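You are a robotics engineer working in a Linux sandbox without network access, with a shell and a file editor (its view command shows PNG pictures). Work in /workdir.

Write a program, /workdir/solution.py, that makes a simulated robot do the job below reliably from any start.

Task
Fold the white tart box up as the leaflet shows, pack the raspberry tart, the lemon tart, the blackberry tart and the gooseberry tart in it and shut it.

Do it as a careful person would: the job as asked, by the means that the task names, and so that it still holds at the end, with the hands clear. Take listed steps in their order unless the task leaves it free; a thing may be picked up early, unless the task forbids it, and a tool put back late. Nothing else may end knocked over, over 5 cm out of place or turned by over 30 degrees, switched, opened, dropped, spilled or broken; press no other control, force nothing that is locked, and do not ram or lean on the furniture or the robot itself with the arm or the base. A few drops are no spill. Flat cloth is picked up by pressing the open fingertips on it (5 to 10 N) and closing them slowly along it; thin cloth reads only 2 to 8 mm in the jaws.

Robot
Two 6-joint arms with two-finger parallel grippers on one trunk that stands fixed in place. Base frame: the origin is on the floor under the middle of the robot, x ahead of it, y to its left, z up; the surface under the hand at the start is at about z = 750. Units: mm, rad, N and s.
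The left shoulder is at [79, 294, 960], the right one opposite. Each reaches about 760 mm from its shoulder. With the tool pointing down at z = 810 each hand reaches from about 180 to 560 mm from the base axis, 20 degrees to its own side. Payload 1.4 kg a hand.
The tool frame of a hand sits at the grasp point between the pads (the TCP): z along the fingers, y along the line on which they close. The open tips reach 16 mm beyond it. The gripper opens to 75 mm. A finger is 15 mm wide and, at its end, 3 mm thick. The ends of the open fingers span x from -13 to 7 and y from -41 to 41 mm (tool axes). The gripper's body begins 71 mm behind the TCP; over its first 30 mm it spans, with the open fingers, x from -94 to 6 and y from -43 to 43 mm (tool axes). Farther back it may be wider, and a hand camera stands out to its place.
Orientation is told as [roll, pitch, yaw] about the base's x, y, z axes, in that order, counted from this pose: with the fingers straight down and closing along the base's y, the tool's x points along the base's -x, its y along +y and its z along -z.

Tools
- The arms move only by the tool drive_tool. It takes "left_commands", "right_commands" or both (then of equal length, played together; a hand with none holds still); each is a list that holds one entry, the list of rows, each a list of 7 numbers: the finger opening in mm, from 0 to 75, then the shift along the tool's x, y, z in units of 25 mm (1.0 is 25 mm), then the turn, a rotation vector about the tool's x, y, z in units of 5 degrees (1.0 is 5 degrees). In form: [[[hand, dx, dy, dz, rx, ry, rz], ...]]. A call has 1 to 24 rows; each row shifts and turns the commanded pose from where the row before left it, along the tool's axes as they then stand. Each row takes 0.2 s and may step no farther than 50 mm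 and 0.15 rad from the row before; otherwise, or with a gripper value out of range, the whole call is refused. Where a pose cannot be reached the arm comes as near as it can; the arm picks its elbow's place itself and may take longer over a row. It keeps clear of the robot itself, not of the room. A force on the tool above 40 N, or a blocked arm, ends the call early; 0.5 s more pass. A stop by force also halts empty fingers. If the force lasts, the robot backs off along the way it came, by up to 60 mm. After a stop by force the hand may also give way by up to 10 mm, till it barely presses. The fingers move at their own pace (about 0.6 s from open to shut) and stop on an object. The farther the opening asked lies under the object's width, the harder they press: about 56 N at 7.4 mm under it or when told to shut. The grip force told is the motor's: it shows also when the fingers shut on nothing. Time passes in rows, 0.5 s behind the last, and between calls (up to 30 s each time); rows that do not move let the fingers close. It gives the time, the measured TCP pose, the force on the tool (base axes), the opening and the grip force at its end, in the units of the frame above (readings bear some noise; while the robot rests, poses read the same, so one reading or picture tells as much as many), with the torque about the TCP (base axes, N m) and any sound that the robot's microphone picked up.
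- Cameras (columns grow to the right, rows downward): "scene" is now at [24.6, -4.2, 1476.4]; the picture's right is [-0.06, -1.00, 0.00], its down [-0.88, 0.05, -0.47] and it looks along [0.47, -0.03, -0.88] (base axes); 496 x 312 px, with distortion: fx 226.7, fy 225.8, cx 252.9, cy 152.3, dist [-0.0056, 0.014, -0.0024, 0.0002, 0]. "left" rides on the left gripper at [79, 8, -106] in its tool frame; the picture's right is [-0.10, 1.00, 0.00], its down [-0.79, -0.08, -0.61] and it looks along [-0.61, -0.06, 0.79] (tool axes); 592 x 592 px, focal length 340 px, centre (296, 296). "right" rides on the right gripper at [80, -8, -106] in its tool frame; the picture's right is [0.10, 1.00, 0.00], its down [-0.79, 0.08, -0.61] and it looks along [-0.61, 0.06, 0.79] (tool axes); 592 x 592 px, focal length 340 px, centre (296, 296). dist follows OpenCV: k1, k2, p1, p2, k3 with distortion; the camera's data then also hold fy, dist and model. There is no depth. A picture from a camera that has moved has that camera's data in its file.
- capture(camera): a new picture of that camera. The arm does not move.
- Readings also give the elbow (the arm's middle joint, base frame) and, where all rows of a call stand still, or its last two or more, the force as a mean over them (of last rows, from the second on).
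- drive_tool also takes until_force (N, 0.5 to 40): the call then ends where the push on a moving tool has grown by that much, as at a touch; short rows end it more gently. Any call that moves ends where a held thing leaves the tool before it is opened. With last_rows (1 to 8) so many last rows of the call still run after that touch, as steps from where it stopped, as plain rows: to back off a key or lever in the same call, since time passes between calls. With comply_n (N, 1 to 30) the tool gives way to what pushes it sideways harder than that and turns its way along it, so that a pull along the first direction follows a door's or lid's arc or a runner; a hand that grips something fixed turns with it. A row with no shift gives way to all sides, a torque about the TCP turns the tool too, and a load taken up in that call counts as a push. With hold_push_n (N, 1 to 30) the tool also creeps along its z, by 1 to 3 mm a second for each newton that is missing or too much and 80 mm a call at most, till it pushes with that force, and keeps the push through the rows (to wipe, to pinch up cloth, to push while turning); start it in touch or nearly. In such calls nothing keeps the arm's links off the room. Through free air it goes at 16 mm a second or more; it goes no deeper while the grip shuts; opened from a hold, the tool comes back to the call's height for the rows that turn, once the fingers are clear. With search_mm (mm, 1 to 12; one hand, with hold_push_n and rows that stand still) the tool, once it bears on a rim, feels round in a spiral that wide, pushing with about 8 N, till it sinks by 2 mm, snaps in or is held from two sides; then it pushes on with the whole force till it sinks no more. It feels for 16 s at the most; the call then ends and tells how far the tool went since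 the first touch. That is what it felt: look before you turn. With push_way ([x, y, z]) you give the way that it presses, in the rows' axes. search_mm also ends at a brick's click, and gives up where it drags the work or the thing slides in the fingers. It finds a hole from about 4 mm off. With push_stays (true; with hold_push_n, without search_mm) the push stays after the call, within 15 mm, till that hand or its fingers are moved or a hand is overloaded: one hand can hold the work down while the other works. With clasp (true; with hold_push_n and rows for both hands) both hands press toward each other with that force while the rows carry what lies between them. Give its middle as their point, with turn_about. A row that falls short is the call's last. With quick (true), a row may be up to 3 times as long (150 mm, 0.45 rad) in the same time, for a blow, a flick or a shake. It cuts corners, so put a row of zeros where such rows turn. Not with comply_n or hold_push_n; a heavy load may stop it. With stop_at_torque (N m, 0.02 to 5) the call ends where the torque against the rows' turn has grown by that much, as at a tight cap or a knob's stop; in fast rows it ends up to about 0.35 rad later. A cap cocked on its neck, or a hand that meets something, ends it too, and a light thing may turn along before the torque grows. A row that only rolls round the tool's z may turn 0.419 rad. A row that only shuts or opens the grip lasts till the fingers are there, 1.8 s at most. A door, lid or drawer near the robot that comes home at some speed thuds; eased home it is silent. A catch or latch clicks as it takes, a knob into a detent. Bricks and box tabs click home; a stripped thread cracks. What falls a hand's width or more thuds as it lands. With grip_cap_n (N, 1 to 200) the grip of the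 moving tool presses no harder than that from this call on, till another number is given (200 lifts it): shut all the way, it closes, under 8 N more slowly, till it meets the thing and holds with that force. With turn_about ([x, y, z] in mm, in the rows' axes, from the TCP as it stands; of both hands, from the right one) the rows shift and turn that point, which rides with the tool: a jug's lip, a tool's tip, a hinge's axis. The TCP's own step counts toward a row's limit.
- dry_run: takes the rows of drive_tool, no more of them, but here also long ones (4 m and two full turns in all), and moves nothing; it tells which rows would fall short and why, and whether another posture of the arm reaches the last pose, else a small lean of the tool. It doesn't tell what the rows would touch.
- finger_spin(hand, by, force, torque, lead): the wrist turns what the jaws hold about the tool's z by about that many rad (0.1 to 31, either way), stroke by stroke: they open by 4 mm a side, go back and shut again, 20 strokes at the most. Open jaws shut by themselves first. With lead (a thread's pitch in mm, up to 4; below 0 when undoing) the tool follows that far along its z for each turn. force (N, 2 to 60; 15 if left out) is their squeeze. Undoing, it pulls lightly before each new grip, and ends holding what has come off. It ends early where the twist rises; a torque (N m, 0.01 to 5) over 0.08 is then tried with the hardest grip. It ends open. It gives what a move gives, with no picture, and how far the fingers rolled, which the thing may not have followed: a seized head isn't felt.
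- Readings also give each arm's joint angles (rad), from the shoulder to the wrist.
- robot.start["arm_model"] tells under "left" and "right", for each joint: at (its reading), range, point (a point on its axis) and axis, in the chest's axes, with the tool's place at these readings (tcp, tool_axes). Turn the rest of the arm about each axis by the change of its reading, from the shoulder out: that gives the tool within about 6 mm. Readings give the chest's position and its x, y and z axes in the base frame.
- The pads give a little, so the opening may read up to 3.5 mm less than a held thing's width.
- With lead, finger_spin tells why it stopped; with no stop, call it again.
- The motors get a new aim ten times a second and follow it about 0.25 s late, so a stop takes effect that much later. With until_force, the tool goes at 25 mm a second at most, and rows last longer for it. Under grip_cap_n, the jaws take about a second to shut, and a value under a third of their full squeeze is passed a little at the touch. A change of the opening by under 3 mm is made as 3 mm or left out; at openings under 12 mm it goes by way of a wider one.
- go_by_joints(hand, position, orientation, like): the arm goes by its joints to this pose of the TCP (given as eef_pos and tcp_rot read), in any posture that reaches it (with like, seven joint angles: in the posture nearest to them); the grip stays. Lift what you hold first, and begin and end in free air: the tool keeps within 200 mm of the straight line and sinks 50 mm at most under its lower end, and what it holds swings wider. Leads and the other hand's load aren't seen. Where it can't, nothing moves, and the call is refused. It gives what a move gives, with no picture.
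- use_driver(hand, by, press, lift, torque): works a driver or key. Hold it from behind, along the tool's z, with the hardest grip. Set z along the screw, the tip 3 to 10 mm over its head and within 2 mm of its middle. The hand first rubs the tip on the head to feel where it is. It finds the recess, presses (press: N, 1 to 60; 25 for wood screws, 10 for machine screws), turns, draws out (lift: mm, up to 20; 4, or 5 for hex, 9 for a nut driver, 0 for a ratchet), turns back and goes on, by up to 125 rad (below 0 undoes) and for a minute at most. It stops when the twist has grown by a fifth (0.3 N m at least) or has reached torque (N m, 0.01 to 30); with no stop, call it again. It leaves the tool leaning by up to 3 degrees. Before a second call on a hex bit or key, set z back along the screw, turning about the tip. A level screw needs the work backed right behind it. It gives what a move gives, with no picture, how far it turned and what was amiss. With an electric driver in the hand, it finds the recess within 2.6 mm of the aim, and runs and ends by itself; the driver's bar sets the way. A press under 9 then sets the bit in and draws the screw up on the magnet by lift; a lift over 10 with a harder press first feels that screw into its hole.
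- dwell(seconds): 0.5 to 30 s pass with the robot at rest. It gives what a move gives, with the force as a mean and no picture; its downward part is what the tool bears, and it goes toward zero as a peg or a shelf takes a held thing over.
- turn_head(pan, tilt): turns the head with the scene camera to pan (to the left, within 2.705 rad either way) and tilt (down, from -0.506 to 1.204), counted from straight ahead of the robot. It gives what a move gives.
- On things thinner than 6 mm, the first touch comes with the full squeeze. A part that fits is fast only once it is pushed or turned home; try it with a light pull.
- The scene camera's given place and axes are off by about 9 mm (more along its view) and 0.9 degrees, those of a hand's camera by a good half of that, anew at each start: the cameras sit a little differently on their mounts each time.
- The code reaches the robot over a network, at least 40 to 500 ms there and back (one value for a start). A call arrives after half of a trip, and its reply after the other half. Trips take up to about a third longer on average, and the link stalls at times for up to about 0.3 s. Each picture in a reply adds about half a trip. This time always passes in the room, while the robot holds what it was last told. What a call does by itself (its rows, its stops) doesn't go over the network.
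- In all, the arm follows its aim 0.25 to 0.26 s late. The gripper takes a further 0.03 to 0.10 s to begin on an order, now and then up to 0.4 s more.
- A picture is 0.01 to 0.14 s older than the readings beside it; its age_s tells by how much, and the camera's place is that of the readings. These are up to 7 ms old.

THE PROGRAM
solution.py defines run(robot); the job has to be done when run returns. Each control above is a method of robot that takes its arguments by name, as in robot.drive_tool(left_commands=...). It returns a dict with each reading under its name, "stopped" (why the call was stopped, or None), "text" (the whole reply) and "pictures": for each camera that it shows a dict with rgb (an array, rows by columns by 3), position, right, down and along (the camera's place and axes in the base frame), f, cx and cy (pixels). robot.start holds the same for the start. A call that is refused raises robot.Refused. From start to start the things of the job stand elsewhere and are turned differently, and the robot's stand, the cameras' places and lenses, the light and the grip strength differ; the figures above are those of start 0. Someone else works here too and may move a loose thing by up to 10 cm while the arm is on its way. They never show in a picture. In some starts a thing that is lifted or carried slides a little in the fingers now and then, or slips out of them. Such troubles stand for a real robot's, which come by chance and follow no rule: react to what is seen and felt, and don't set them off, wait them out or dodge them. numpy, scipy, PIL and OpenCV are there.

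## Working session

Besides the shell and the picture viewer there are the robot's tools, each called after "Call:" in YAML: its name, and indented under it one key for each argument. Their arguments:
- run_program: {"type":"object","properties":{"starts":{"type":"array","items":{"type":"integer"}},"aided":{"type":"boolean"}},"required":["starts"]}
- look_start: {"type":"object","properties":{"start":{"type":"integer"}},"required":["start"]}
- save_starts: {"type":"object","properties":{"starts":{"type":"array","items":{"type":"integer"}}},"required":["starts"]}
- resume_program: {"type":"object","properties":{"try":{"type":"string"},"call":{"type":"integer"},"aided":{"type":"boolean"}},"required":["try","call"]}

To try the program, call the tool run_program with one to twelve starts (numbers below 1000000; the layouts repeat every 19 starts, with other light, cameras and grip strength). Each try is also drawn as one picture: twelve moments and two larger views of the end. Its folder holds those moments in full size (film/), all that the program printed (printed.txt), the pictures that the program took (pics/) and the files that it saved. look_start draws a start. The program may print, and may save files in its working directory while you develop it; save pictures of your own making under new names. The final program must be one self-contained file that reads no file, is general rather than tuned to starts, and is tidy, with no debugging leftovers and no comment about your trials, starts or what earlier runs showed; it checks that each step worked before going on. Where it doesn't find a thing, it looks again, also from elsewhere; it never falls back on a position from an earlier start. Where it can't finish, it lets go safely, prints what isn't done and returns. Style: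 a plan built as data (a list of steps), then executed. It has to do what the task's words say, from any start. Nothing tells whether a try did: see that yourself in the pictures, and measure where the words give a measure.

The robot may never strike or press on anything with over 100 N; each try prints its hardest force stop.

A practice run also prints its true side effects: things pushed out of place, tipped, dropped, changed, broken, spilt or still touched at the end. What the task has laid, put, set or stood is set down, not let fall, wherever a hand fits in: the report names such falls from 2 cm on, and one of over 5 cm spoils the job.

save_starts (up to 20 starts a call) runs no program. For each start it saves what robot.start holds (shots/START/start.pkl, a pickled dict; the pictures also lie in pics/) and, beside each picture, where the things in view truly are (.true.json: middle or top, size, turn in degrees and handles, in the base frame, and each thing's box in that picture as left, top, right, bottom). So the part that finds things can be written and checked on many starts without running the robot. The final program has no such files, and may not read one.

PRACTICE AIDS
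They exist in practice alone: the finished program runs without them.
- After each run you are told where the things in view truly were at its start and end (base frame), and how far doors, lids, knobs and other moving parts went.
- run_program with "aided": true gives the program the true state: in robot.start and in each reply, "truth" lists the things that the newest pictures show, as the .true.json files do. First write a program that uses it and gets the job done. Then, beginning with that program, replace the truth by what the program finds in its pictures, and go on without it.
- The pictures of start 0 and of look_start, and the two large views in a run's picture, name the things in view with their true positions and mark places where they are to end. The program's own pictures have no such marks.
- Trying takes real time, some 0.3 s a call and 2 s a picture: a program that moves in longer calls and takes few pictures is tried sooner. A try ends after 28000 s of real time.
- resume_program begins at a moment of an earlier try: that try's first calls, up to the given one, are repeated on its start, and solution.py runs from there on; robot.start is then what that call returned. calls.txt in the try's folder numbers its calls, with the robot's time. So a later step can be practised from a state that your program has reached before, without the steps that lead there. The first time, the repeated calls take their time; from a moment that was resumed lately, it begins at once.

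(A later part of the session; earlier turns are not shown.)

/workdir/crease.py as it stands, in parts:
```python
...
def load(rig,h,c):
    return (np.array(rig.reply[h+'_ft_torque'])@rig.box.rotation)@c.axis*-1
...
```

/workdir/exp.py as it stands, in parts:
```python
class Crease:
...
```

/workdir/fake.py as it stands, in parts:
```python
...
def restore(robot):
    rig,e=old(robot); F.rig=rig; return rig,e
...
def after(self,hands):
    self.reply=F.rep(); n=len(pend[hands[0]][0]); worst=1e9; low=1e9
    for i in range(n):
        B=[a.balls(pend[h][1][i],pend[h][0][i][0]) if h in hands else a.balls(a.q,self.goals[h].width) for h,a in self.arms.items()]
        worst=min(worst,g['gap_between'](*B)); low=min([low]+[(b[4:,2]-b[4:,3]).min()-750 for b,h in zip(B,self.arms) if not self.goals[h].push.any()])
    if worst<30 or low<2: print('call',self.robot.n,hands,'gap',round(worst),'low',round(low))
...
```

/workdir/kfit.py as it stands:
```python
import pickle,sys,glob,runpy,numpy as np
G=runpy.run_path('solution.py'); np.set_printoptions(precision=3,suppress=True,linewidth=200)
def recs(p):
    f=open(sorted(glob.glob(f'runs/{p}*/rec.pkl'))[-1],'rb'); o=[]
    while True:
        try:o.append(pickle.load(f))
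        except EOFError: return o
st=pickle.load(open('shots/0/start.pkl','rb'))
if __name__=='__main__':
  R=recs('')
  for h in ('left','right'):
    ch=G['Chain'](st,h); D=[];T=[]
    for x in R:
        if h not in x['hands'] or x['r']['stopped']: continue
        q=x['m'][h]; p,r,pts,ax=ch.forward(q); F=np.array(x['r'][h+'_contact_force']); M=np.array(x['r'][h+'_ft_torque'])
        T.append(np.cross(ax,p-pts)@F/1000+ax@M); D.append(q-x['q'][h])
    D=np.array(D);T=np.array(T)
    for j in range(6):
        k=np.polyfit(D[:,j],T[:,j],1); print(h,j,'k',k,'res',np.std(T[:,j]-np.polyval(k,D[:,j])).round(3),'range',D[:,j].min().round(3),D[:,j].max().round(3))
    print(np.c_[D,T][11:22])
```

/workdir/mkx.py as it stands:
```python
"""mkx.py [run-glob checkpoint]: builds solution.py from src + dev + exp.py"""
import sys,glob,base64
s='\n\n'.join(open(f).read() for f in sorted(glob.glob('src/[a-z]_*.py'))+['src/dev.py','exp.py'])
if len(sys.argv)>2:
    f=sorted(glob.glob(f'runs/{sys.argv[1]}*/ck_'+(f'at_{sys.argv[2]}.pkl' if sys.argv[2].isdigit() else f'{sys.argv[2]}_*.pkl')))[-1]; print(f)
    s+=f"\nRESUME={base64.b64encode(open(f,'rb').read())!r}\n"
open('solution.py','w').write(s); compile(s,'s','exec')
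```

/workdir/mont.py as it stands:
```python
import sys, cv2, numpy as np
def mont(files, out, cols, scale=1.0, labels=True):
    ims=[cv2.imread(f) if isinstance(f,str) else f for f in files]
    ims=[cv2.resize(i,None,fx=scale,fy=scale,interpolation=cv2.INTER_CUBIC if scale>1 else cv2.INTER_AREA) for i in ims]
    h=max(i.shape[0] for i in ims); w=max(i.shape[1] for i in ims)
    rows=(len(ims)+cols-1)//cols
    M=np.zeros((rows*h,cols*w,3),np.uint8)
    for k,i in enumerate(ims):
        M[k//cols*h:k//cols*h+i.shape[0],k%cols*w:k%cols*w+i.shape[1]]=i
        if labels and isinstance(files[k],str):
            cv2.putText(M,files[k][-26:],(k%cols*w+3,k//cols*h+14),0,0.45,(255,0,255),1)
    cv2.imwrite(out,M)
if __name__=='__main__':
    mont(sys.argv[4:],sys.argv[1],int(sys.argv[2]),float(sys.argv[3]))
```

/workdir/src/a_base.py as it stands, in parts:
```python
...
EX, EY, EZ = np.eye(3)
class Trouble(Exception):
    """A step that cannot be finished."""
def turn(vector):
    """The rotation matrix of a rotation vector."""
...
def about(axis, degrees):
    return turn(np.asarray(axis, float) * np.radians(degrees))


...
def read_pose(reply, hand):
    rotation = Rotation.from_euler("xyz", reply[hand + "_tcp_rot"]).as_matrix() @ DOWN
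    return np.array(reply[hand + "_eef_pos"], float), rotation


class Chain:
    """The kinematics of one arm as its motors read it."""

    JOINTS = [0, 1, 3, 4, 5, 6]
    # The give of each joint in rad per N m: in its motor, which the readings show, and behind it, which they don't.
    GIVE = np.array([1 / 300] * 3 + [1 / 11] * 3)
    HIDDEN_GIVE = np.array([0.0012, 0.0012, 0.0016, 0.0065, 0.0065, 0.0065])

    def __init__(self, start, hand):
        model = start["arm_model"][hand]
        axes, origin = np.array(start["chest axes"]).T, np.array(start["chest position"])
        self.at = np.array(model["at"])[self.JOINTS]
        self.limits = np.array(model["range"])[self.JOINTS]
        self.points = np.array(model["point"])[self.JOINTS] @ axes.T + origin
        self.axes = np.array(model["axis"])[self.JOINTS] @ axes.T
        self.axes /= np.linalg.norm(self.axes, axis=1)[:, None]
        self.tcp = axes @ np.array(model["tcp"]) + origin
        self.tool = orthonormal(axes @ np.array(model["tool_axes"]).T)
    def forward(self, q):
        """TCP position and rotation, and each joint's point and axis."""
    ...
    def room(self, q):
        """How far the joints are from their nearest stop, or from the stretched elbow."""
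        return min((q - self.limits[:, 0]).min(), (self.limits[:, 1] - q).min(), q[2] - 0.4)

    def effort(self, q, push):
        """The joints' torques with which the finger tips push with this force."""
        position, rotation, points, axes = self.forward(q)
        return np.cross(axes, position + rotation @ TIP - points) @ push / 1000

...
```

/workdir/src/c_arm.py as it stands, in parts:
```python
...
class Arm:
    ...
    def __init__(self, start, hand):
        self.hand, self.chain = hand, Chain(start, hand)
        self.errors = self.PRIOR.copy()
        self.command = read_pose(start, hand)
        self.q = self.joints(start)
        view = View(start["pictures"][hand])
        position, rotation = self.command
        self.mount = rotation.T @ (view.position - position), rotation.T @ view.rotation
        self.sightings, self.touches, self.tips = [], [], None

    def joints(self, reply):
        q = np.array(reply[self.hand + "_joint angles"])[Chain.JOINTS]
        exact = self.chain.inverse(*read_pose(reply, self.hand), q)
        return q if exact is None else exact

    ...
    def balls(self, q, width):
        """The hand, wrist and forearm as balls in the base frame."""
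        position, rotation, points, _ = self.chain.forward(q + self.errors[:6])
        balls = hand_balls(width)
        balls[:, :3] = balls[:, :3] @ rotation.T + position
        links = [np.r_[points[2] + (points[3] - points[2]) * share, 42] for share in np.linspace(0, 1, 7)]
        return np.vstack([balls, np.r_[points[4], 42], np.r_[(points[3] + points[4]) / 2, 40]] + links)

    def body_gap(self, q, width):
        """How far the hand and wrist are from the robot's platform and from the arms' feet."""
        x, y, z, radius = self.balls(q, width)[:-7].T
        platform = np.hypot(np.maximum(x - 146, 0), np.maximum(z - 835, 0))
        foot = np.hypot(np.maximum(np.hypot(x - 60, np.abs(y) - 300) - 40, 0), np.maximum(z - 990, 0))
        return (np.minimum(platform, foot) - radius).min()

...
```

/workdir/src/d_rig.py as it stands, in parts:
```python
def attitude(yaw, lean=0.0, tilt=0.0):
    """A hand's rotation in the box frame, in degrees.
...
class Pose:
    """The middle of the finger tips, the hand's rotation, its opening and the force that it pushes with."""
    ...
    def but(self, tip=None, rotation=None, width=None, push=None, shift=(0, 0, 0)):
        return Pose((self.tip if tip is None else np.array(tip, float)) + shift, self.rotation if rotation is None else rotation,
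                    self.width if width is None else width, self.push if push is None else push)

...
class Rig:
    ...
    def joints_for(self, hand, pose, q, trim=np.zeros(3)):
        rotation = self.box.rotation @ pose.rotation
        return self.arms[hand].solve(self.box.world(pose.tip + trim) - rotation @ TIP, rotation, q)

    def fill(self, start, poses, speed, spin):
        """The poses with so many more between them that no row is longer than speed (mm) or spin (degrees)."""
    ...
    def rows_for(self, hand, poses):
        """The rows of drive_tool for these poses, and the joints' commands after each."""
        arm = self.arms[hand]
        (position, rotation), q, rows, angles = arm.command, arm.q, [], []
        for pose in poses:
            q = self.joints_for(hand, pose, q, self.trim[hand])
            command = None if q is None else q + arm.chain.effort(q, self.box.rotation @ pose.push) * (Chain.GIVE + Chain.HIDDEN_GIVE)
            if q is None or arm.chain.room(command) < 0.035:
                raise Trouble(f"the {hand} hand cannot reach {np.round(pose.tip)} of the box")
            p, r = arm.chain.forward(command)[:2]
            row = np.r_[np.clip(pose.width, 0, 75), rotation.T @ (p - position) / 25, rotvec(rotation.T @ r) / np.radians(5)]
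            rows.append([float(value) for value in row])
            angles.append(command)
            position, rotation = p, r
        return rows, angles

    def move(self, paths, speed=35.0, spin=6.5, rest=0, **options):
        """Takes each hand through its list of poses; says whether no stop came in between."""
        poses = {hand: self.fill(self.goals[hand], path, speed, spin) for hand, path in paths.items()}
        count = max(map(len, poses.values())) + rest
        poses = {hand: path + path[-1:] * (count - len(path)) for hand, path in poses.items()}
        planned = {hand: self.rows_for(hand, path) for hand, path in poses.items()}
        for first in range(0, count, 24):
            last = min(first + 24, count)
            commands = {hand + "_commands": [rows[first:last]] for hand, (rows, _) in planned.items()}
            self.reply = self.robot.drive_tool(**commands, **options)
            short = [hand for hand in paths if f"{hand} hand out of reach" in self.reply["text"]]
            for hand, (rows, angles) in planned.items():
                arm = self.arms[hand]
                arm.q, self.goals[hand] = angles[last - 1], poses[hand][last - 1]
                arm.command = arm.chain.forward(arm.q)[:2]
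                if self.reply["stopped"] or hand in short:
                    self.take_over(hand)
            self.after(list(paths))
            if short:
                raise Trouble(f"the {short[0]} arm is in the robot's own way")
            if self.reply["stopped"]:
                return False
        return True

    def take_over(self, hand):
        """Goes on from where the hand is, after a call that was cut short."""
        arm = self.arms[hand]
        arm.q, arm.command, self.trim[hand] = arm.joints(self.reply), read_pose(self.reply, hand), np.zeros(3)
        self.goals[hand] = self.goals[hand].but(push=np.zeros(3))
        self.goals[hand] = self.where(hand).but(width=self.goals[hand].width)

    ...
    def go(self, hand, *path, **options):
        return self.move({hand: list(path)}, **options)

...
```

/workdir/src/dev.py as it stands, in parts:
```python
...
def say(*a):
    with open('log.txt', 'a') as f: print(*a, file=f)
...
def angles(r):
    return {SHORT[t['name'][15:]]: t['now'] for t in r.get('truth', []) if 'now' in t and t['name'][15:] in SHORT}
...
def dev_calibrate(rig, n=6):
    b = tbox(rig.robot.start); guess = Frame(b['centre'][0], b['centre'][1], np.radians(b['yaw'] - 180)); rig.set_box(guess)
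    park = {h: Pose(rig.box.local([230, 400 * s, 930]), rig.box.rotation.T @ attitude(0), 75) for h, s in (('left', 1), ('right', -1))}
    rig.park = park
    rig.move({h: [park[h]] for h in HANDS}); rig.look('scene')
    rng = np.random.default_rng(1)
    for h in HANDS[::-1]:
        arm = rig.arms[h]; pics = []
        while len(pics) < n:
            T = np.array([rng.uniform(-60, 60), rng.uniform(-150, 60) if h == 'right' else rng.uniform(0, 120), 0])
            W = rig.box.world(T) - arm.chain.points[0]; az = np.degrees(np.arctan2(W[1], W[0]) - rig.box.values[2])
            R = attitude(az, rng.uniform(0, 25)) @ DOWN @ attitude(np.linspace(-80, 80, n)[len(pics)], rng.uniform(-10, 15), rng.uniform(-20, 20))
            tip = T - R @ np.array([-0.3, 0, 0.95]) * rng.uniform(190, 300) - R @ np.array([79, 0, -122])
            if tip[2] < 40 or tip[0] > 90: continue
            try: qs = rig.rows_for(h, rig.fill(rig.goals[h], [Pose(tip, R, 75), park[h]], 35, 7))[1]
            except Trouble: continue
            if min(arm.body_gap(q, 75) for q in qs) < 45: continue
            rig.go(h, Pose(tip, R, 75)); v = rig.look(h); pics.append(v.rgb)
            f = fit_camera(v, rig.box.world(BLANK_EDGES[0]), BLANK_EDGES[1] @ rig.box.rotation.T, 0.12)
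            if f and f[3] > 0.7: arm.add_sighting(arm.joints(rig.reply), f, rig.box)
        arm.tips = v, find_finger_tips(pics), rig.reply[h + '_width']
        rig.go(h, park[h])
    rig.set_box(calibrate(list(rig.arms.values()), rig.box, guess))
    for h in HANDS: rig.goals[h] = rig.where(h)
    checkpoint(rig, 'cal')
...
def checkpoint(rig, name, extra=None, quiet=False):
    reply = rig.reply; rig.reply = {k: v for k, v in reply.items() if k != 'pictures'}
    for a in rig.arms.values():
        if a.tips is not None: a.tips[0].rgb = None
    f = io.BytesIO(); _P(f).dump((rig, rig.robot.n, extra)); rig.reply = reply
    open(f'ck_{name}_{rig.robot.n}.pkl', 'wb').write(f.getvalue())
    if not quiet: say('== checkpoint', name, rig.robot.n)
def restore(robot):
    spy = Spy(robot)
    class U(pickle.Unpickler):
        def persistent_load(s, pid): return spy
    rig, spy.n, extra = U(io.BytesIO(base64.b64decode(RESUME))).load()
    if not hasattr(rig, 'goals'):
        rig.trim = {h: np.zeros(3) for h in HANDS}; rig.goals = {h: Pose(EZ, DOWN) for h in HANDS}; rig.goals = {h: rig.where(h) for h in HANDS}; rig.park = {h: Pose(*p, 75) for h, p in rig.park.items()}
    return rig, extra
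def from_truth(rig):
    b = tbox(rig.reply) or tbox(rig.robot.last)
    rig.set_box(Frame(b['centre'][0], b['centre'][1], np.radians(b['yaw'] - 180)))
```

```bash
cd /workdir && ./lg 50; head -c 600 runs/029*/calls.txt
```

```text
/workdir/runs/029_start14
#47 r g[90,0,24] e[-14.3,4.5,-18.1] w0 F[1,1,11] r[1,6,2] M[-3,-17,1] G0 B348,-205,751,-19 FS20 
#48 r g[95,0,29] e[2.8,3.6,0.6] w73 F[2,-2,23] r[0,0,1] M[9,23,0] G0 B347,-205,751,-19 FS20 
#49 r g[106,0,63] e[8.2,2.3,2.2] w75 F[-5,-2,1] r[0,-2,-1] M[1,-6,-8] G0 B347,-205,752,-19 FS20 
#50 r g[102,0,38] e[-7.4,-3.8,1.6] w75 F[5,3,-2] r[-1,2,0] M[-2,2,3] G0 B347,-205,752,-19 FS20 
#51 r g[102,0,26] e[-1.2,1.5,3.2] w75 F[0,-1,2] r[0,0,0] M[0,4,6] G0 B347,-205,752,-19 FS20 
#52 r g[102,0,26] e[-0.8,0.5,2.1] w75 F[-4,-3,2] r[0,0,0] M[1,4,4] G0 B347,-205,752,-19 FS20 
#53 r g[102,0,4] e[-0.6,1.2,0.0] w75 F[-3,-2,10] r[0,0,0] M[-4,27,-2] G0 B345,-205,751,-18 FS17 
#54 r g[99,0,4] e[1.8,1.6,0.3] w70 F[5,-1,23] r[1,0,0] M[-1,67,-5] G10 B344,-205,751,-18 FS18 
#55 r g[84,0,22] e[3.0,3.4,-0.4] w49 F[7,1,17] r[1,0,1] M[0,-6,1] G4 B333,-202,752,-17 FS64 
#56 r g[72,0,10] e[9.9,3.9,9.1] w43 F[9,1,22] r[1,-2,1] M[-4,1,3] G15 B323,-199,751,-17 FS62 
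#57 r g[68,0,8] e[11.0,0.2,18.4] w30 F[-5,-2,37] r[-1,-4,0] M[33,47,35] G27 B323,-199,751,-17 FS75 
#58 r g[79,2,28] e[0.0,0.0,0.0] w3 F[-3,1,8] r[0,0,0] M[11,26,1] G53 B362,-211,751,-17 FBe-2 FFe-2 FS138 NS1 stopped in row 1 (right hand): the force on the tool passed its limit at 46 N (the readings
#60 r g[91,0,30] e[-1.1,-3.2,-1.5] w73 F[-1,2,24] r[-2,0,1] M[2,25,-26] G0 B356,-211,751,-17 FBe-1 FFe-1 FS69 NS1 
#61 r g[102,0,63] e[0.8,-2.5,-4.3] w75 F[-6,-4,1] r[-1,0,0] M[-3,-3,-2] G0 B355,-212,752,-17 FBe-1 FFe-1 FS69 NBe1 NS1 
1 2.4 s drive_tool
2 2.5 s capture
3 5.2 s drive_tool
4 5.3 s capture
5 7.0 s drive_tool
6 7.1 s capture
7 9.7 s drive_tool
8 9.8 s capture
9 11.3 s drive_tool
10 11.4 s capture
11 13.3 s drive_tool
12 13.4 s capture
13 16.1 s drive_tool
14 16.3 s capture
15 20.3 s drive_tool
16 25.4 s drive_tool
17 25.5 s capture
18 27.6 s drive_tool
19 27.7 s capture
20 29.8 s drive_tool
21 29.8 s capture
22 32.0 s drive_tool
23 32.1 s capture
24 34.4 s drive_tool
25 34.5 s capture
26 36.6 s drive_tool
27 36.7 s capture
28 40.9 s drive_tool
29 43.7 s drive_tool
30 44.9 s drive_tool
31 46.4 s drive_tool
32 49
```

```bash
cd /workdir && cat >> crease.py <<'E'
def face(c,a,w,r=14,along=0,press=0):
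    return Pose(c.p-1.5*EZ+about(c.axis,a)@c.u*r+c.axis*along,about(c.axis,a-90)@c.R,w,-press*EZ)
E
cat crease.py > exp.py; cat >> exp.py <<'E'
def run(robot):
    rig, _ = restore(robot)
    h='right'; c=Crease([86.5, 0], [1, 0], 49, True); key='FS'
    al=lambda: angles(rig.reply)[key]
    for top,hold in ((140,0),(140,10),(140,30),(140,90),(160,0),(160,30)):
        if robot.start: from_truth(rig)
        a=al() if robot.start else 70
        rig.go(h,face(c,a,40,60)); rig.go(h,face(c,a,40,16),speed=12); rig.go(h,face(c,a,0,16),rest=4,grip_cap_n=200)
        rig.go(h,*[face(c,x,0,16,press=2) for x in np.linspace(a,top,12)[1:]])
        for k in range(int(np.ceil(hold/30))): rig.robot.dwell(seconds=min(hold,30))
        rig.go(h,*[face(c,x,0,16) for x in np.linspace(top,95,7)[1:]],face(c,95,50,18),face(c,95,50,18),face(c,95,50,18),face(c,95,50,60))
        say('top',top,'hold',hold,'->',al())
E
python3 mkx.py 029 61 && python3 fake.py
```

```text
runs/029_start14/ck_at_61.pkl
fake ok
```

Call:
resume_program:
  try: "029_start14"
  call: 61
  aided: true

```text
start 14: the program crashed; ended at 93 s after 0 calls; force stops 1, the hardest at 46 N; side effects: none; picture: runs/030_start14/film.png
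truly, at the start (base frame, mm): white tart box middle [350.0, -206.0, 751.0], turned 161.0 degrees; raspberry tart middle [378.0, 179.0, 763.0], turned -114.0 degrees; white tart box inside top [349.0, -208.0, 753.0], turned 161.0 degrees; lemon tart middle [343.0, 100.0, 763.0], turned -114.0 degrees; blackberry tart middle [456.0, 145.0, 763.0], turned -114.0 degrees; gooseberry tart middle [422.0, 66.0, 763.0], turned -114.0 degrees; small baking sheet middle [400.0, 123.0, 755.0], turned -114.0 degrees; white tart box right front ear middle [284.0, -59.0, 751.0], turned to -0.0 degrees (shut 90.0, open 0.0); white tart box right side middle [245.0, -170.0, 751.0], turned to 0.0 degrees (shut 90.0, open 0.0); white tart box front wall middle [388.0, -96.0, 751.0], turned to -0.0 degrees (shut 90.0, open 0.0); white tart box wall top middle [397.0, -70.0, 751.0], turned to -0.0 degrees (shut 90.0, open 0.0); white tart box inner wall middle [406.0, -44.0, 751.0], turned to 0.0 degrees (shut 90.0, open 0.0); white tart box right back ear middle [207.0, -279.0, 751.0], turned to 0.0 degrees (shut 90.0, open 0.0); white tart box left front ear middle [493.0, -131.0, 751.0], turned to -0.0 degrees (shut 90.0, open 0.0); white tart box left side middle [455.0, -242.0, 751.0], turned to 0.0 degrees (shut 90.0, open 0.0); white tart box back wall middle [312.0, -316.0, 751.0], turned to -0.0 degrees (shut 90.0, open 0.0)
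truly, at the end (base frame, mm): white tart box middle [355.0, -212.0, 752.0], turned 163.0 degrees; raspberry tart middle [378.0, 179.0, 763.0], turned -114.0 degrees; white tart box inside top [354.0, -214.0, 753.0], turned 163.0 degrees; lemon tart middle [343.0, 100.0, 763.0], turned -114.0 degrees; blackberry tart middle [456.0, 145.0, 763.0], turned -114.0 degrees; gooseberry tart middle [422.0, 66.0, 763.0], turned -114.0 degrees; white tart box left side middle [446.0, -240.0, 775.0], turned to 68.9 degrees (shut 90.0, open 0.0); white tart box left back ear middle [413.0, -351.0, 774.0], turned to -1.0 degrees (shut 90.0, open 0.0); white tart box left front ear middle [481.0, -128.0, 774.0], turned to -1.0 degrees (shut 90.0, open 0.0); white tart box front wall middle [389.0, -101.0, 752.0], turned to 0.0 degrees (shut 90.0, open 0.0); white tart box back wall middle [321.0, -324.0, 752.0], turned to -0.1 degrees (shut 90.0, open 0.0); white tart box wall top middle [397.0, -74.0, 752.0], turned to 0.0 degrees (shut 90.0, open 0.0); white tart box inner wall middle [405.0, -48.0, 752.0], turned to 0.0 degrees (shut 90.0, open 0.0); white tart box right side middle [249.0, -180.0, 752.0], turned to 1.3 degrees (shut 90.0, open 0.0); white tart box right back ear middle [215.0, -291.0, 753.0], turned to 1.3 degrees (shut 90.0, open 0.0); white tart box right front ear middle [283.0, -68.0, 752.0], turned to 0.1 degrees (shut 90.0, open 0.0)
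truly, parts that move: white tart box right front ear turns from 90 (shut) to 0 (open) degrees: -0 at the start, -0 to 0.2 on the way, 0.1 at the end; white tart box right side turns from 90 (shut) to 0 (open) degrees: 0 at the start, 0 to 1.3 on the way, 1.3 at the end; white tart box front wall turns from 90 (shut) to 0 (open) degrees: -0 at the start, -0 to 0.3 on the way, 0 at the end; white tart box wall top turns from 90 (shut) to 0 (open) degrees: -0 at the start, -0 to -0 on the way, 0 at the end; white tart box inner wall turns from 90 (shut) to 0 (open) degrees: 0 at the start, 0 to 0 on the way, 0 at the end; white tart box right back ear turns from 90 (shut) to 0 (open) degrees: 0 at the start, 0 to 1.3 on the way, 1.3 at the end; white tart box left front ear turns from 90 (shut) to 0 (open) degrees: -0 at the start, -2 to -0 on the way, -1 at the end; white tart box left side turns from 90 (shut) to 0 (open) degrees: 0 at the start, 0 to 137.6 on the way, 68.9 at the end
Traceback (most recent call last):
  File "solution.py", line 682, in run
    rig.go(h,face(c,a,40,60)); rig.go(h,face(c,a,40,16),speed=12); rig.go(h,face(c,a,0,16),rest=4,grip_cap_n=200)
    ~~~~~~^^^^^^^^^^^^^^^^^^^
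  File "solution.py", line 516, in go
    return self.move({hand: list(path)}, **options)
           ~~~~~~~~~^^^^^^^^^^^^^^^^^^^^^^^^^^^^^^^
  File "solution.py", line 486, in move
    planned = {hand: self.rows_for(hand, path) for hand, path in poses.items()}
                     ~~~~~~~~~~~~~^^^^^^^^^^^^
  File "solution.py", line 473, in rows_for
    raise Trouble(f"the {hand} hand cannot reach {np.round(pose.tip)} of the box")
<run_path>.Trouble: the right hand cannot reach [108.   0.  57.] of the box
```

```bash
cd /workdir && ./lg 50
```

```text
/workdir/runs/030_start14
    planned = {hand: self.rows_for(hand, path) for hand, path in poses.items()}
                     ~~~~~~~~~~~~~^^^^^^^^^^^^
  File "solution.py", line 473, in rows_for
    raise Trouble(f"the {hand} hand cannot reach {np.round(pose.tip)} of the box")
<run_path>.Trouble: the right hand cannot reach [108.   0.  57.] of the boxtail: cannot open '/workdir/runs/030_start14/log.txt' for reading: No such file or directory
```

```bash
cd /workdir && sed -i 's/a=al() if robot.start else 70/a=85/; s/face(c,a,40,60)); rig.go(h,face(c,a,40,16),speed=12)/face(c,a,60,60)); rig.go(h,face(c,a,60,16),speed=12)/' exp.py && python3 mkx.py 029 61 && python3 fake.py
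```

```text
runs/029_start14/ck_at_61.pkl
fake ok
```

Call:
resume_program:
  try: "029_start14"
  call: 61
  aided: true

```text
start 14: the program ran to its end; ended at 330 s after 36 calls; force stops 0; side effects: none; picture: runs/031_start14/film.png
truly, at the start (base frame, mm): white tart box middle [350.0, -206.0, 751.0], turned 161.0 degrees; raspberry tart middle [378.0, 179.0, 763.0], turned -114.0 degrees; white tart box inside top [349.0, -208.0, 753.0], turned 161.0 degrees; lemon tart middle [343.0, 100.0, 763.0], turned -114.0 degrees; blackberry tart middle [456.0, 145.0, 763.0], turned -114.0 degrees; gooseberry tart middle [422.0, 66.0, 763.0], turned -114.0 degrees; small baking sheet middle [400.0, 123.0, 755.0], turned -114.0 degrees; white tart box right front ear middle [284.0, -59.0, 751.0], turned to -0.0 degrees (shut 90.0, open 0.0); white tart box right side middle [245.0, -170.0, 751.0], turned to 0.0 degrees (shut 90.0, open 0.0); white tart box front wall middle [388.0, -96.0, 751.0], turned to -0.0 degrees (shut 90.0, open 0.0); white tart box wall top middle [397.0, -70.0, 751.0], turned to -0.0 degrees (shut 90.0, open 0.0); white tart box inner wall middle [406.0, -44.0, 751.0], turned to 0.0 degrees (shut 90.0, open 0.0); white tart box right back ear middle [207.0, -279.0, 751.0], turned to 0.0 degrees (shut 90.0, open 0.0); white tart box left front ear middle [493.0, -131.0, 751.0], turned to -0.0 degrees (shut 90.0, open 0.0); white tart box left side middle [455.0, -242.0, 751.0], turned to 0.0 degrees (shut 90.0, open 0.0); white tart box back wall middle [312.0, -316.0, 751.0], turned to -0.0 degrees (shut 90.0, open 0.0)
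truly, at the end (base frame, mm): white tart box middle [370.0, -195.0, 752.0], turned 168.0 degrees; raspberry tart middle [378.0, 179.0, 763.0], turned -114.0 degrees; white tart box inside top [369.0, -197.0, 753.0], turned 168.0 degrees; lemon tart middle [343.0, 100.0, 763.0], turned -114.0 degrees; blackberry tart middle [456.0, 145.0, 763.0], turned -114.0 degrees; gooseberry tart middle [422.0, 66.0, 763.0], turned -114.0 degrees; white tart box left side middle [453.0, -212.0, 776.0], turned to 93.7 degrees (shut 90.0, open 0.0); white tart box left back ear middle [446.0, -324.0, 777.0], turned to -36.3 degrees (shut 90.0, open 0.0); white tart box left front ear middle [493.0, -106.0, 777.0], turned to -36.3 degrees (shut 90.0, open 0.0); white tart box back wall middle [346.0, -309.0, 752.0], turned to -0.0 degrees (shut 90.0, open 0.0); white tart box front wall middle [393.0, -81.0, 752.0], turned to 0.3 degrees (shut 90.0, open 0.0); white tart box wall top middle [399.0, -54.0, 752.0], turned to -0.0 degrees (shut 90.0, open 0.0); white tart box right side middle [261.0, -172.0, 752.0], turned to 1.3 degrees (shut 90.0, open 0.0); white tart box inner wall middle [405.0, -27.0, 752.0], turned to -0.0 degrees (shut 90.0, open 0.0); white tart box right back ear middle [238.0, -286.0, 753.0], turned to 0.9 degrees (shut 90.0, open 0.0); white tart box right front ear middle [285.0, -57.0, 752.0], turned to 0.0 degrees (shut 90.0, open 0.0)
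truly, parts that move: white tart box right front ear turns from 90 (shut) to 0 (open) degrees: -0 at the start, -0 to 0.1 on the way, 0 at the end; white tart box right side turns from 90 (shut) to 0 (open) degrees: 0 at the start, 0 to 1.5 on the way, 1.3 at the end; white tart box front wall turns from 90 (shut) to 0 (open) degrees: -0 at the start, -0 to 0.4 on the way, 0.3 at the end; white tart box wall top turns from 90 (shut) to 0 (open) degrees: -0 at the start, -0 to -0 on the way, -0 at the end; white tart box inner wall turns from 90 (shut) to 0 (open) degrees: 0 at the start, 0 to 0 on the way, -0 at the end; white tart box right back ear turns from 90 (shut) to 0 (open) degrees: 0 at the start, 0 to 1.3 on the way, 0.9 at the end; white tart box left front ear turns from 90 (shut) to 0 (open) degrees: -0 at the start, -64.6 to -0 on the way, -36.3 at the end; white tart box left side turns from 90 (shut) to 0 (open) degrees: 0 at the start, 0 to 156.4 on the way, 93.7 at the end
```

```bash
cd /workdir && ./lg 50
```

```text
/workdir/runs/031_start14
#62 r g[92,0,61] e[-2.3,-2.6,-4.1] w60 F[-6,-3,0] r[-1,0,0] M[-3,-3,-4] G0 B355,-212,752,-17 FBe-1 FFe-1 FS69 NBe1 NS1 
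#63 r g[88,0,17] e[-6.4,-5.3,-1.5] w60 F[0,-1,2] r[-2,1,0] M[-9,1,-1] G0 B355,-212,752,-17 FBe-1 FFe-1 FS69 NBe1 NS1 
#64 r g[88,0,17] e[-7.5,-5.3,-1.8] w2 F[4,2,5] r[-1,1,0] M[4,7,-1] G53 B341,-210,751,-16 FBe-1 FFe-1 FS84 NBe1 NS1 
#65 r g[74,0,12] e[-4.1,-4.6,-1.5] w2 F[-3,0,11] r[-1,1,-1] M[21,37,-3] G53 B343,-212,751,-15 FBe-3 FFe-3 FS139 NBe1 NS1 
#66 r g[81,0,61] e[-2.0,-3.6,-6.4] w50 F[1,-1,-3] r[-1,1,0] M[-5,-8,2] G0 B354,-211,752,-16 FBe-1 FFe-1 FS74 NBe1 NS1 
top 140 hold 0 -> 73.6
#67 r g[92,0,61] e[5.0,-0.2,-4.3] w60 F[-5,-1,1] r[-1,-1,-1] M[-2,-2,-4] G0 B354,-211,752,-16 FBe-1 FFe-1 FS74 NS1 
#68 r g[88,0,17] e[-3.7,-4.7,-3.7] w60 F[-1,0,2] r[-2,1,0] M[-8,4,-1] G0 B354,-211,752,-16 FBe-1 FFe-1 FS74 NBe1 NS1 
#69 r g[88,0,17] e[-2.9,-4.1,-5.2] w2 F[2,1,4] r[-1,1,0] M[3,-4,0] G53 B346,-209,751,-15 FBe-1 FFe-1 FS84 NBe1 NS1 
#70 r g[74,0,12] e[-3.4,-3.9,-2.8] w2 F[-1,2,8] r[-1,1,0] M[-5,36,-27] G53 B341,-210,751,-14 FBe-3 FFe-3 FS138 NBe1 NS1 
#72 r g[81,0,61] e[0.6,-1.3,-6.7] w50 F[0,0,-3] r[-1,1,0] M[2,-2,-3] G0 B355,-207,752,-15 FBe-1 FFe-1 FS82 NBe1 NS1 
top 140 hold 10 -> 82.4
#73 r g[92,0,61] e[-0.0,-2.4,-3.9] w60 F[-5,-2,1] r[-1,0,0] M[0,-6,-6] G0 B355,-207,752,-15 FBe-1 FFe-1 FS82 NBe1 NS1 
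#74 r g[88,0,17] e[-4.6,-5.0,-1.5] w60 F[-1,-1,2] r[-2,2,0] M[-7,1,0] G0 B355,-207,752,-15 FBe-1 FFe-1 FS82 NBe1 NS1 
#75 r g[88,0,17] e[-3.5,-4.2,-3.2] w2 F[1,0,3] r[-1,1,0] M[6,-3,7] G53 B346,-205,751,-14 FBe-1 FFe-1 FS84 NBe1 NS1 
#76 r g[74,0,12] e[-2.7,-4.7,-2.3] w2 F[-1,0,9] r[-1,1,-1] M[4,36,-14] G53 B344,-207,751,-13 FBe-3 FFe-3 FS139 NBe1 NS1 
#78 r g[81,0,61] e[-0.7,-1.9,-7.5] w50 F[0,0,-3] r[-1,1,0] M[-3,-8,-2] G0 B356,-205,752,-14 FBe-1 FFe-1 FS83 NBe1 NS1 
top 140 hold 30 -> 83.0
#79 r g[92,0,61] e[3.3,-2.6,-5.0] w60 F[-5,-2,1] r[-1,-1,-1] M[-1,-4,-5] G0 B356,-205,752,-14 FBe-1 FFe-1 FS83 NBe1 NS1 
#80 r g[88,0,17] e[-5.3,-4.0,-0.6] w60 F[0,-1,3] r[-2,1,0] M[-6,2,-3] G0 B356,-205,752,-14 FBe-1 FFe-1 FS83 NBe1 NS1 
#81 r g[88,0,17] e[-3.5,-3.4,-2.0] w2 F[5,3,5] r[-1,1,0] M[7,7,-2] G53 B347,-203,751,-13 FBe-1 FFe-1 FS84 NBe1 NS1 
#82 r g[74,0,12] e[-2.2,-3.1,-1.4] w2 F[-2,1,10] r[-1,1,0] M[3,34,-24] G52 B346,-204,751,-13 FBe-3 FFe-3 FS139 NBe1 NS1 
#86 r g[81,0,61] e[0.2,-0.9,-6.8] w50 F[1,0,-3] r[-1,1,0] M[1,-4,1] G0 B357,-202,752,-13 FBe-1 FFe-1 FS83 NBe1 NS1 
top 140 hold 90 -> 83.0
#87 r g[92,0,61] e[3.8,0.2,-5.0] w60 F[-5,-3,0] r[-1,-1,-1] M[-2,-5,-3] G0 B357,-202,752,-13 FBe-1 FFe-1 FS83 NBe1 NS1 
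#88 r g[88,0,17] e[-5.3,-3.5,-1.7] w60 F[-1,0,2] r[-2,1,0] M[-5,-2,0] G0 B357,-202,752,-13 FBe-1 FFe-1 FS83 NBe1 NS1 
#89 r g[88,0,17] e[-3.7,-3.2,-2.6] w2 F[3,1,4] r[-1,1,0] M[4,-6,-1] G53 B348,-201,751,-12 FBe-1 FFe-1 FS84 NBe1 NS1 
#90 r g[71,0,7] e[-1.3,-0.2,3.0] w7 F[-3,-5,21] r[2,0,0] M[110,328,50] G52 B346,-202,753,-11 tilt1 FBe-32 FFe-32 FS150 NBe1 
#91 r g[81,0,61] e[-0.9,-0.2,-7.1] w50 F[1,0,-2] r[-1,1,0] M[0,-4,-1] G0 B363,-199,752,-12 FBe-26 FFe-26 FS86 NBe1 NS1 
top 160 hold 0 -> 86.5
#92 r g[92,0,61] e[1.0,-0.2,-3.6] w60 F[-6,-3,1] r[-1,0,0] M[-4,-3,-4] G0 B363,-199,752,-12 FBe-26 FFe-26 FS86 NBe1 NS1 
#93 r g[88,0,17] e[-6.3,-4.7,-1.5] w60 F[-1,0,2] r[-2,2,0] M[-6,0,0] G0 B363,-199,752,-12 FBe-26 FFe-26 FS86 NBe1 NS1 
#94 r g[88,0,17] e[-4.2,-4.3,-2.4] w2 F[0,1,4] r[-1,1,0] M[-4,-1,-3] G53 B353,-197,751,-11 FBe-26 FFe-26 FS84 NS1 
#95 r g[71,0,7] e[-2.2,1.7,1.9] w3 F[-4,-6,24] r[3,0,0] M[141,347,110] G52 B353,-198,753,-10 tilt1 FBe-62 FFe-62 FS156 NS1 
#97 r g[81,0,61] e[0.6,-2.0,-7.0] w50 F[0,0,-2] r[-1,1,0] M[1,-6,-4] G0 B370,-195,752,-12 FBe-36 FFe-36 FS94 NS1 
top 160 hold 30 -> 93.7
```

```bash
cd /workdir
cat > exp.py <<'E'
def run(robot):
    rig, _ = restore(robot); rng=np.random.default_rng(0); h='right'
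    mid=np.array([0,0,70.]); rig.go(h,Pose(mid,attitude(90),75))
    for i in range(45):
        while True:
            g=rig.goals[h]; big=i%3==0
            p=Pose(mid+rng.uniform(-1,1,3)*[70,100,35],attitude(90+rng.uniform(-30,10),rng.uniform(-15,15),rng.uniform(-15,15)),75) if big else g.but(shift=rng.normal(size=3)*rng.choice([4,12]),rotation=g.rotation@turn(rng.normal(size=3)*rng.choice([0,0.05])))
            try: qs=rig.rows_for(h,rig.fill(g,[p],35,6))[1]
            except Trouble: continue
            if p.tip[2]>25 and min(rig.arms[h].body_gap(q,75) for q in qs)>45: break
        sp=35 if big and i%2 else rng.choice([3,8]) if not big else 12
        rig.go(h,p,speed=sp,spin=sp/5)
        rig.go(h,p,rest=2)
E
python3 mkx.py 025 cal && python3 fake.py
```

```text
runs/025_start14/ck_cal_28.pkl
fake ok
```

Call:
resume_program:
  try: "025_start14"
  call: 28
  aided: false

```text
start 14: the program ran to its end; ended at 181 s after 91 calls; force stops 0; side effects: none; picture: runs/032_start14/film.png
truly, at the start (base frame, mm): white tart box middle [350.0, -206.0, 751.0], turned 161.0 degrees; raspberry tart middle [378.0, 179.0, 763.0], turned -114.0 degrees; white tart box inside top [349.0, -208.0, 753.0], turned 161.0 degrees; lemon tart middle [343.0, 100.0, 763.0], turned -114.0 degrees; blackberry tart middle [456.0, 145.0, 763.0], turned -114.0 degrees; gooseberry tart middle [422.0, 66.0, 763.0], turned -114.0 degrees; small baking sheet middle [400.0, 123.0, 755.0], turned -114.0 degrees; white tart box right front ear middle [284.0, -59.0, 751.0], turned to -0.0 degrees (shut 90.0, open 0.0); white tart box right side middle [245.0, -170.0, 751.0], turned to 0.0 degrees (shut 90.0, open 0.0); white tart box front wall middle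 [388.0, -96.0, 751.0], turned to -0.0 degrees (shut 90.0, open 0.0); white tart box wall top middle [397.0, -70.0, 751.0], turned to -0.0 degrees (shut 90.0, open 0.0); white tart box inner wall middle [406.0, -44.0, 751.0], turned to 0.0 degrees (shut 90.0, open 0.0); white tart box right back ear middle [207.0, -279.0, 751.0], turned to 0.0 degrees (shut 90.0, open 0.0); white tart box left front ear middle [493.0, -131.0, 751.0], turned to -0.0 degrees (shut 90.0, open 0.0); white tart box left side middle [455.0, -242.0, 751.0], turned to 0.0 degrees (shut 90.0, open 0.0); white tart box back wall middle [312.0, -316.0, 751.0], turned to -0.0 degrees (shut 90.0, open 0.0)
truly, at the end (base frame, mm): white tart box middle [350.0, -206.0, 751.0], turned 161.0 degrees; raspberry tart middle [378.0, 179.0, 763.0], turned -114.0 degrees; white tart box inside top [349.0, -208.0, 753.0], turned 161.0 degrees; lemon tart middle [343.0, 100.0, 763.0], turned -114.0 degrees; blackberry tart middle [456.0, 145.0, 763.0], turned -114.0 degrees; gooseberry tart middle [422.0, 66.0, 763.0], turned -114.0 degrees; white tart box front wall middle [388.0, -96.0, 751.0], turned to -0.0 degrees (shut 90.0, open 0.0); white tart box left front ear middle [493.0, -131.0, 751.0], turned to -0.0 degrees (shut 90.0, open 0.0); white tart box wall top middle [397.0, -70.0, 751.0], turned to -0.0 degrees (shut 90.0, open 0.0); white tart box left side middle [455.0, -242.0, 751.0], turned to 0.0 degrees (shut 90.0, open 0.0); white tart box inner wall middle [406.0, -44.0, 751.0], turned to 0.0 degrees (shut 90.0, open 0.0); white tart box right front ear middle [284.0, -59.0, 751.0], turned to -0.0 degrees (shut 90.0, open 0.0); white tart box right side middle [245.0, -170.0, 751.0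], turned to 0.0 degrees (shut 90.0, open 0.0); white tart box back wall middle [312.0, -316.0, 751.0], turned to -0.0 degrees (shut 90.0, open 0.0); white tart box left back ear middle [417.0, -352.0, 751.0], turned to 0.0 degrees (shut 90.0, open 0.0); white tart box right back ear middle [207.0, -279.0, 751.0], turned to 0.0 degrees (shut 90.0, open 0.0)
truly, parts that move: white tart box right front ear turns from 90 (shut) to 0 (open) degrees: -0 at the start, -0 to -0 on the way, -0 at the end; white tart box right side turns from 90 (shut) to 0 (open) degrees: 0 at the start, 0 to 0 on the way, 0 at the end; white tart box front wall turns from 90 (shut) to 0 (open) degrees: -0 at the start, -0 to -0 on the way, -0 at the end; white tart box wall top turns from 90 (shut) to 0 (open) degrees: -0 at the start, -0 to -0 on the way, -0 at the end; white tart box inner wall turns from 90 (shut) to 0 (open) degrees: 0 at the start, 0 to 0 on the way, 0 at the end; white tart box right back ear turns from 90 (shut) to 0 (open) degrees: 0 at the start, 0 to 0 on the way, 0 at the end; white tart box left front ear turns from 90 (shut) to 0 (open) degrees: -0 at the start, -0 to -0 on the way, -0 at the end; white tart box left side turns from 90 (shut) to 0 (open) degrees: 0 at the start, 0 to 0 on the way, 0 at the end
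```

```bash
cd /workdir && cat > k7.py <<'E'
from kfit import *
R=[r for r in recs('') ]
q=np.array([r['q']['right'] for r in R]); m=np.array([r['m']['right'] for r in R]); e=(m-q)*1e3
np.set_printoptions(precision=0)
for i in range(1,min(len(R)-1,49),2):
    print(((q[i]-q[i-1])*1e3).round().astype(int),e[i].round().astype(int),(e[i+1]-e[i]).round().astype(int))
E
python3 k7.py
```

```text
[-339   60   58 -116 -271  155] [ 3 -4  0  3 12 -9] [ 0  2 -2  1 -2  0]
[  12   83  -94   30  -22 -111] [-5 -2 -1 -5  6  9] [ 0  1 -2  4 -2 -4]
[ -2 -12  31 -18   0  -2] [-5  5 -2  6  4  6] [-1  0  0 -1  0 -1]
[ 411   13 -217  389  122  123] [ -4  -8  -1 -23 -14 -15] [ 3  1 -3 24 10  5]
[  3 -40  55 -15 -14  30] [ -4  10 -15  12   8 -14] [ 0  0  0 -1  0  2]
[-24  -6  16  -6   5 -24] [-3  6 -4  9  3  4] [-1 -1  0  0  0 -3]
[-108   -2   82 -156  260 -308] [  2   1  -3  13 -15  19] [-1  0  0 -6  6 -8]
[ -2  26 -48  22   0  -2] [-1 -5  0 -8 -9  9] [-1  3 -4  2 -1 -1]
[-11  23 -21  13 -35 -69] [  1  -5   5 -12   6  14] [ 0  1 -1  2 -1 -2]
[-137 -391  396 -386 -125  410] [  1   5   0  17   7 -25] [  1  -5   3 -14   0  16]
[ 17 -32  25   6   4  16] [  2   0   1  -2   4 -11] [ 0  0 -1  1 -1  1]
[-19 -10 -98 108  -4 -18] [  0  -2  11 -15   7   4] [ 1  1 -2  6  1  0]
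[ 160  631 -634  270 -248 -261] [  0 -13  15 -22  13  14] [ 0  0 -1  9 -2 -3]
[ 58  65 -96  38  44  61] [ -3  -8   4  -7 -11 -13] [ 0 -1  2  0  1  2]
[  13 -143  220 -123   27  -29] [  1   4  -2   4 -10   9] [-1 -2  4 -3  0 -2]
[-290  -57   11  283  396 -107] [ -4  -8  11 -17 -16   5] [-2  0 -1  5  6 -4]
[   8   78 -103  100   32   56] [ -4 -15  19 -24 -11 -19] [ 1  1 -2  7  3  7]
[  1  15 -41  26  -1   1] [  1  -9  11 -18  -9  -8] [ 0  0  0  2  0 -1]
[ 161 -622  825 -605 -307  128] [ -3   5  -1  15  10 -17] [ -1  -4   4 -13  -5   4]
[ 57  10 -79  82  90 113] [ -3  -6  11 -15 -11 -14] [ 1 -1 -1  3  1  2]
[ -8  46 -73  30  26   8] [ -1  -7   9 -15 -14 -13] [ 2  5 -4  5  4  3]
[-300  171  -41 -192   60  -42] [ -3   8   5   0 -13   5] [ -1   1  -1 -10   0  -5]
[  9 -28  42 -27   9 -51] [ -2   7  -1   4 -12   8] [ 0  0  1 -1  1 -2]
[-6  9 -2 -7 -1 -6] [  0  -1   2   5 -10   6] [ 0  1 -2  0  0 -1]
```

```bash
cd /workdir && cat > k7.py <<'E'
from kfit import *
R=[r for r in recs('032') ]
q=np.array([r['q']['right'] for r in R]); m=np.array([r['m']['right'] for r in R]); e=(m-q)*1e3
ch=G['Chain'](pickle.load(open('shots/14/start.pkl','rb')),'right')
def tipe(E,Q): 
    o=[]
    for a,b in zip(E,Q):
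        p,r=ch.forward(b)[:2]; p2,r2=ch.forward(b+a/1e3)[:2]; o.append(p2+r2@G['TIP']-p-r@G['TIP'])
    return np.array(o)
for name,I in (('end',np.arange(1,len(R)-1,2)),('rested',np.arange(2,len(R),2))):
    res=[]
    for j in range(6):
        best=None
        for f in np.arange(1,20,1.):
            s=0;S=[0]
            for d in np.diff(q[:,j])*1e3: s=np.clip(s-d,-f,f); S.append(s)
            S=np.array(S); r=e[I,j]-S[I]; r0=r-r.mean()
            if best is None or r0.std()<best[0]: best=(r0.std(),f,r.mean(),r0)
        print(name,j,'raw %.1f res %.1f f %.0f bias %.1f'%(e[I,j].std(),*best[:3])); res.append(best[3])
    res=np.array(res).T
    print('tip rms',np.sqrt((tipe(e[I],q[I])**2).mean(0)),'->',tipe(res,q[I]).std(0),np.abs(tipe(res,q[I])).max(0))
for j in (0,1,2):
    o=np.argsort(q[I,j]); print(j,[(int(a*1e3),int(b)) for a,b in zip(q[I,j][o],res[o,j])])
E
python3 k7.py
```

```text
end 0 raw 2.8 res 2.8 f 1 bias -0.1
end 1 raw 6.0 res 4.4 f 4 bias -1.3
end 2 raw 6.5 res 5.5 f 4 bias 3.1
end 3 raw 12.7 res 6.7 f 11 bias -3.4
end 4 raw 10.4 res 2.9 f 11 bias -1.0
end 5 raw 12.4 res 5.4 f 12 bias -0.6
tip rms [2.552 2.012 1.456] -> [1.422 0.965 1.011] [4.831 2.228 3.394]
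rested 0 raw 3.0 res 3.1 f 1 bias 0.1
rested 1 raw 5.4 res 4.4 f 3 bias -1.1
rested 2 raw 6.0 res 5.4 f 3 bias 2.6
rested 3 raw 7.9 res 4.8 f 6 bias -3.7
rested 4 raw 8.5 res 2.5 f 8 bias -0.3
rested 5 raw 8.8 res 3.1 f 8 bias -1.0
tip rms [1.517 1.671 1.362] -> [0.982 0.886 1.073] [2.296 2.362 3.52 ]
0 [(7, 0), (18, -1), (51, -3), (61, -5), (63, 1), (65, -1), (71, 0), (73, -6), (75, -4), (142, -6), (151, -1), (152, 2), (166, 3), (174, 0), (186, 3), (202, 0), (204, 1), (221, 2), (289, 3), (300, -1), (305, 1), (313, -2), (341, 0), (352, -3), (354, 0), (361, 0), (362, 1), (370, -1), (420, -2), (433, 0), (435, 1), (463, -5), (466, 6), (469, -2), (483, 0), (483, 0), (486, 1), (486, -2), (489, 7), (494, 2), (522, 2), (524, 2), (530, 3), (539, 3), (606, 2)]
1 [(-8, 0), (21, 2), (22, 0), (79, 0), (89, -2), (98, -3), (103, -1), (109, 0), (112, -3), (122, -1), (135, 2), (153, -1), (171, 3), (179, 3), (225, 6), (277, 4), (287, 4), (300, 1), (305, 13), (354, 2), (383, -4), (460, 1), (463, -1), (482, -2), (495, 0), (497, 3), (503, 7), (521, 3), (524, 4), (530, 3), (543, 3), (544, -2), (544, 0), (568, -2), (588, -3), (589, 0), (608, -9), (665, 0), (686, -9), (701, -4), (743, -8), (808, -4), (860, 0), (878, 3), (882, -8)]
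2 [(1105, -7), (1115, 6), (1132, 0), (1400, 0), (1483, 9), (1486, 5), (1497, 8), (1504, 2), (1525, 5), (1528, 11), (1620, 2), (1631, 9), (1723, -9), (1778, -13), (1794, -3), (1798, -7), (1807, -1), (1828, -9), (1876, -2), (1884, 0), (1905, 5), (1909, -8), (1940, -1), (2002, -2), (2037, -3), (2044, -5), (2102, 0), (2119, -1), (2130, 2), (2159, -1), (2160, 0), (2161, 0), (2181, 2), (2199, -2), (2201, 0), (2203, 3), (2213, -1), (2224, -2), (2228, 0), (2233, 4), (2264, -4), (2312, 3), (2320, 7), (2529, 1), (2551, -1)]
```

```bash
cd /workdir && python3 - <<'E'
s=open('src/d_rig.py').read()
s=s.replace('''        (position, rotation), q, rows, angles = arm.command, arm.q, [], []
        for pose in poses:
            q = self.joints_for(hand, pose, q, self.trim[hand])
            command = None if q is None else q + arm.chain.effort(q, self.box.rotation @ pose.push) * (Chain.GIVE + Chain.HIDDEN_GIVE)
            if q is None or arm.chain.room(command) < 0.035:
                raise Trouble(f"the {hand} hand cannot reach {np.round(pose.tip)} of the box")
''','''        (position, rotation), q, lead, rows, angles = arm.command, arm.q, arm.lead, [], []
        for pose in poses:
            before, q = q, self.joints_for(hand, pose, q, self.trim[hand])
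            if q is not None:
                lead = np.clip(lead + 2 * (q - before), -Chain.FRICTION, Chain.FRICTION)
                command = q + lead + arm.chain.effort(q, self.box.rotation @ pose.push) * (Chain.GIVE + Chain.HIDDEN_GIVE)
            if q is None or arm.chain.room(command) < 0.035:
                raise Trouble(f"the {hand} hand cannot reach {np.round(pose.tip)} of the box")
''')
s=s.replace("            angles.append(command)\n","            angles.append((q, lead, (p, r)))\n")
s=s.replace('''                arm.q, self.goals[hand] = angles[last - 1], poses[hand][last - 1]
                arm.command = arm.chain.forward(arm.q)[:2]
''','''                (arm.q, arm.lead, arm.command), self.goals[hand] = angles[last - 1], poses[hand][last - 1]
''')
s=s.replace("arm.q, arm.command, self.trim[hand] = arm.joints(self.reply), read_pose(self.reply, hand), np.zeros(3)","arm.q, arm.command = arm.joints(self.reply), read_pose(self.reply, hand)\n        arm.lead, self.trim[hand] = np.zeros(6), np.zeros(3)")
s=s.replace("and the joints' commands after each","and the arm's state after each")
open('src/d_rig.py','w').write(s)
s=open('src/a_base.py').read()
s=s.replace("    HIDDEN_GIVE =","    HIDDEN_GIVE =",1).replace("0.0065, 0.0065, 0.0065])\n","0.0065, 0.0065, 0.0065])\n    # How far friction lets each joint trail its command.\n    FRICTION = np.array([0.0005, 0.003, 0.003, 0.008, 0.009, 0.009])\n")
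open('src/a_base.py','w').write(s)
s=open('src/c_arm.py').read()
s=s.replace("        self.q = self.joints(start)\n","        self.q, self.lead = self.joints(start), np.zeros(6)\n")
open('src/c_arm.py','w').write(s)
s=open('src/dev.py').read()
s=s.replace("for q in qs) < 45","for q, *_ in qs) < 45").replace("    return rig, extra","    for a in rig.arms.values():\n        if not hasattr(a, 'lead'): a.lead = np.zeros(6)\n    return rig, extra")
open('src/dev.py','w').write(s)
s=open('fake.py').read()
s=s.replace("a.balls(pend[h][1][i],","a.balls(pend[h][1][i][0],")
open('fake.py','w').write(s)
E
ls runs/025*/pics | head -5; python3 mont.py v/a.png 1 2 runs/025*/pics/*scene.png
```

```text
000_left.json
000_left.png
000_right.json
000_right.png
000_scene.json
```

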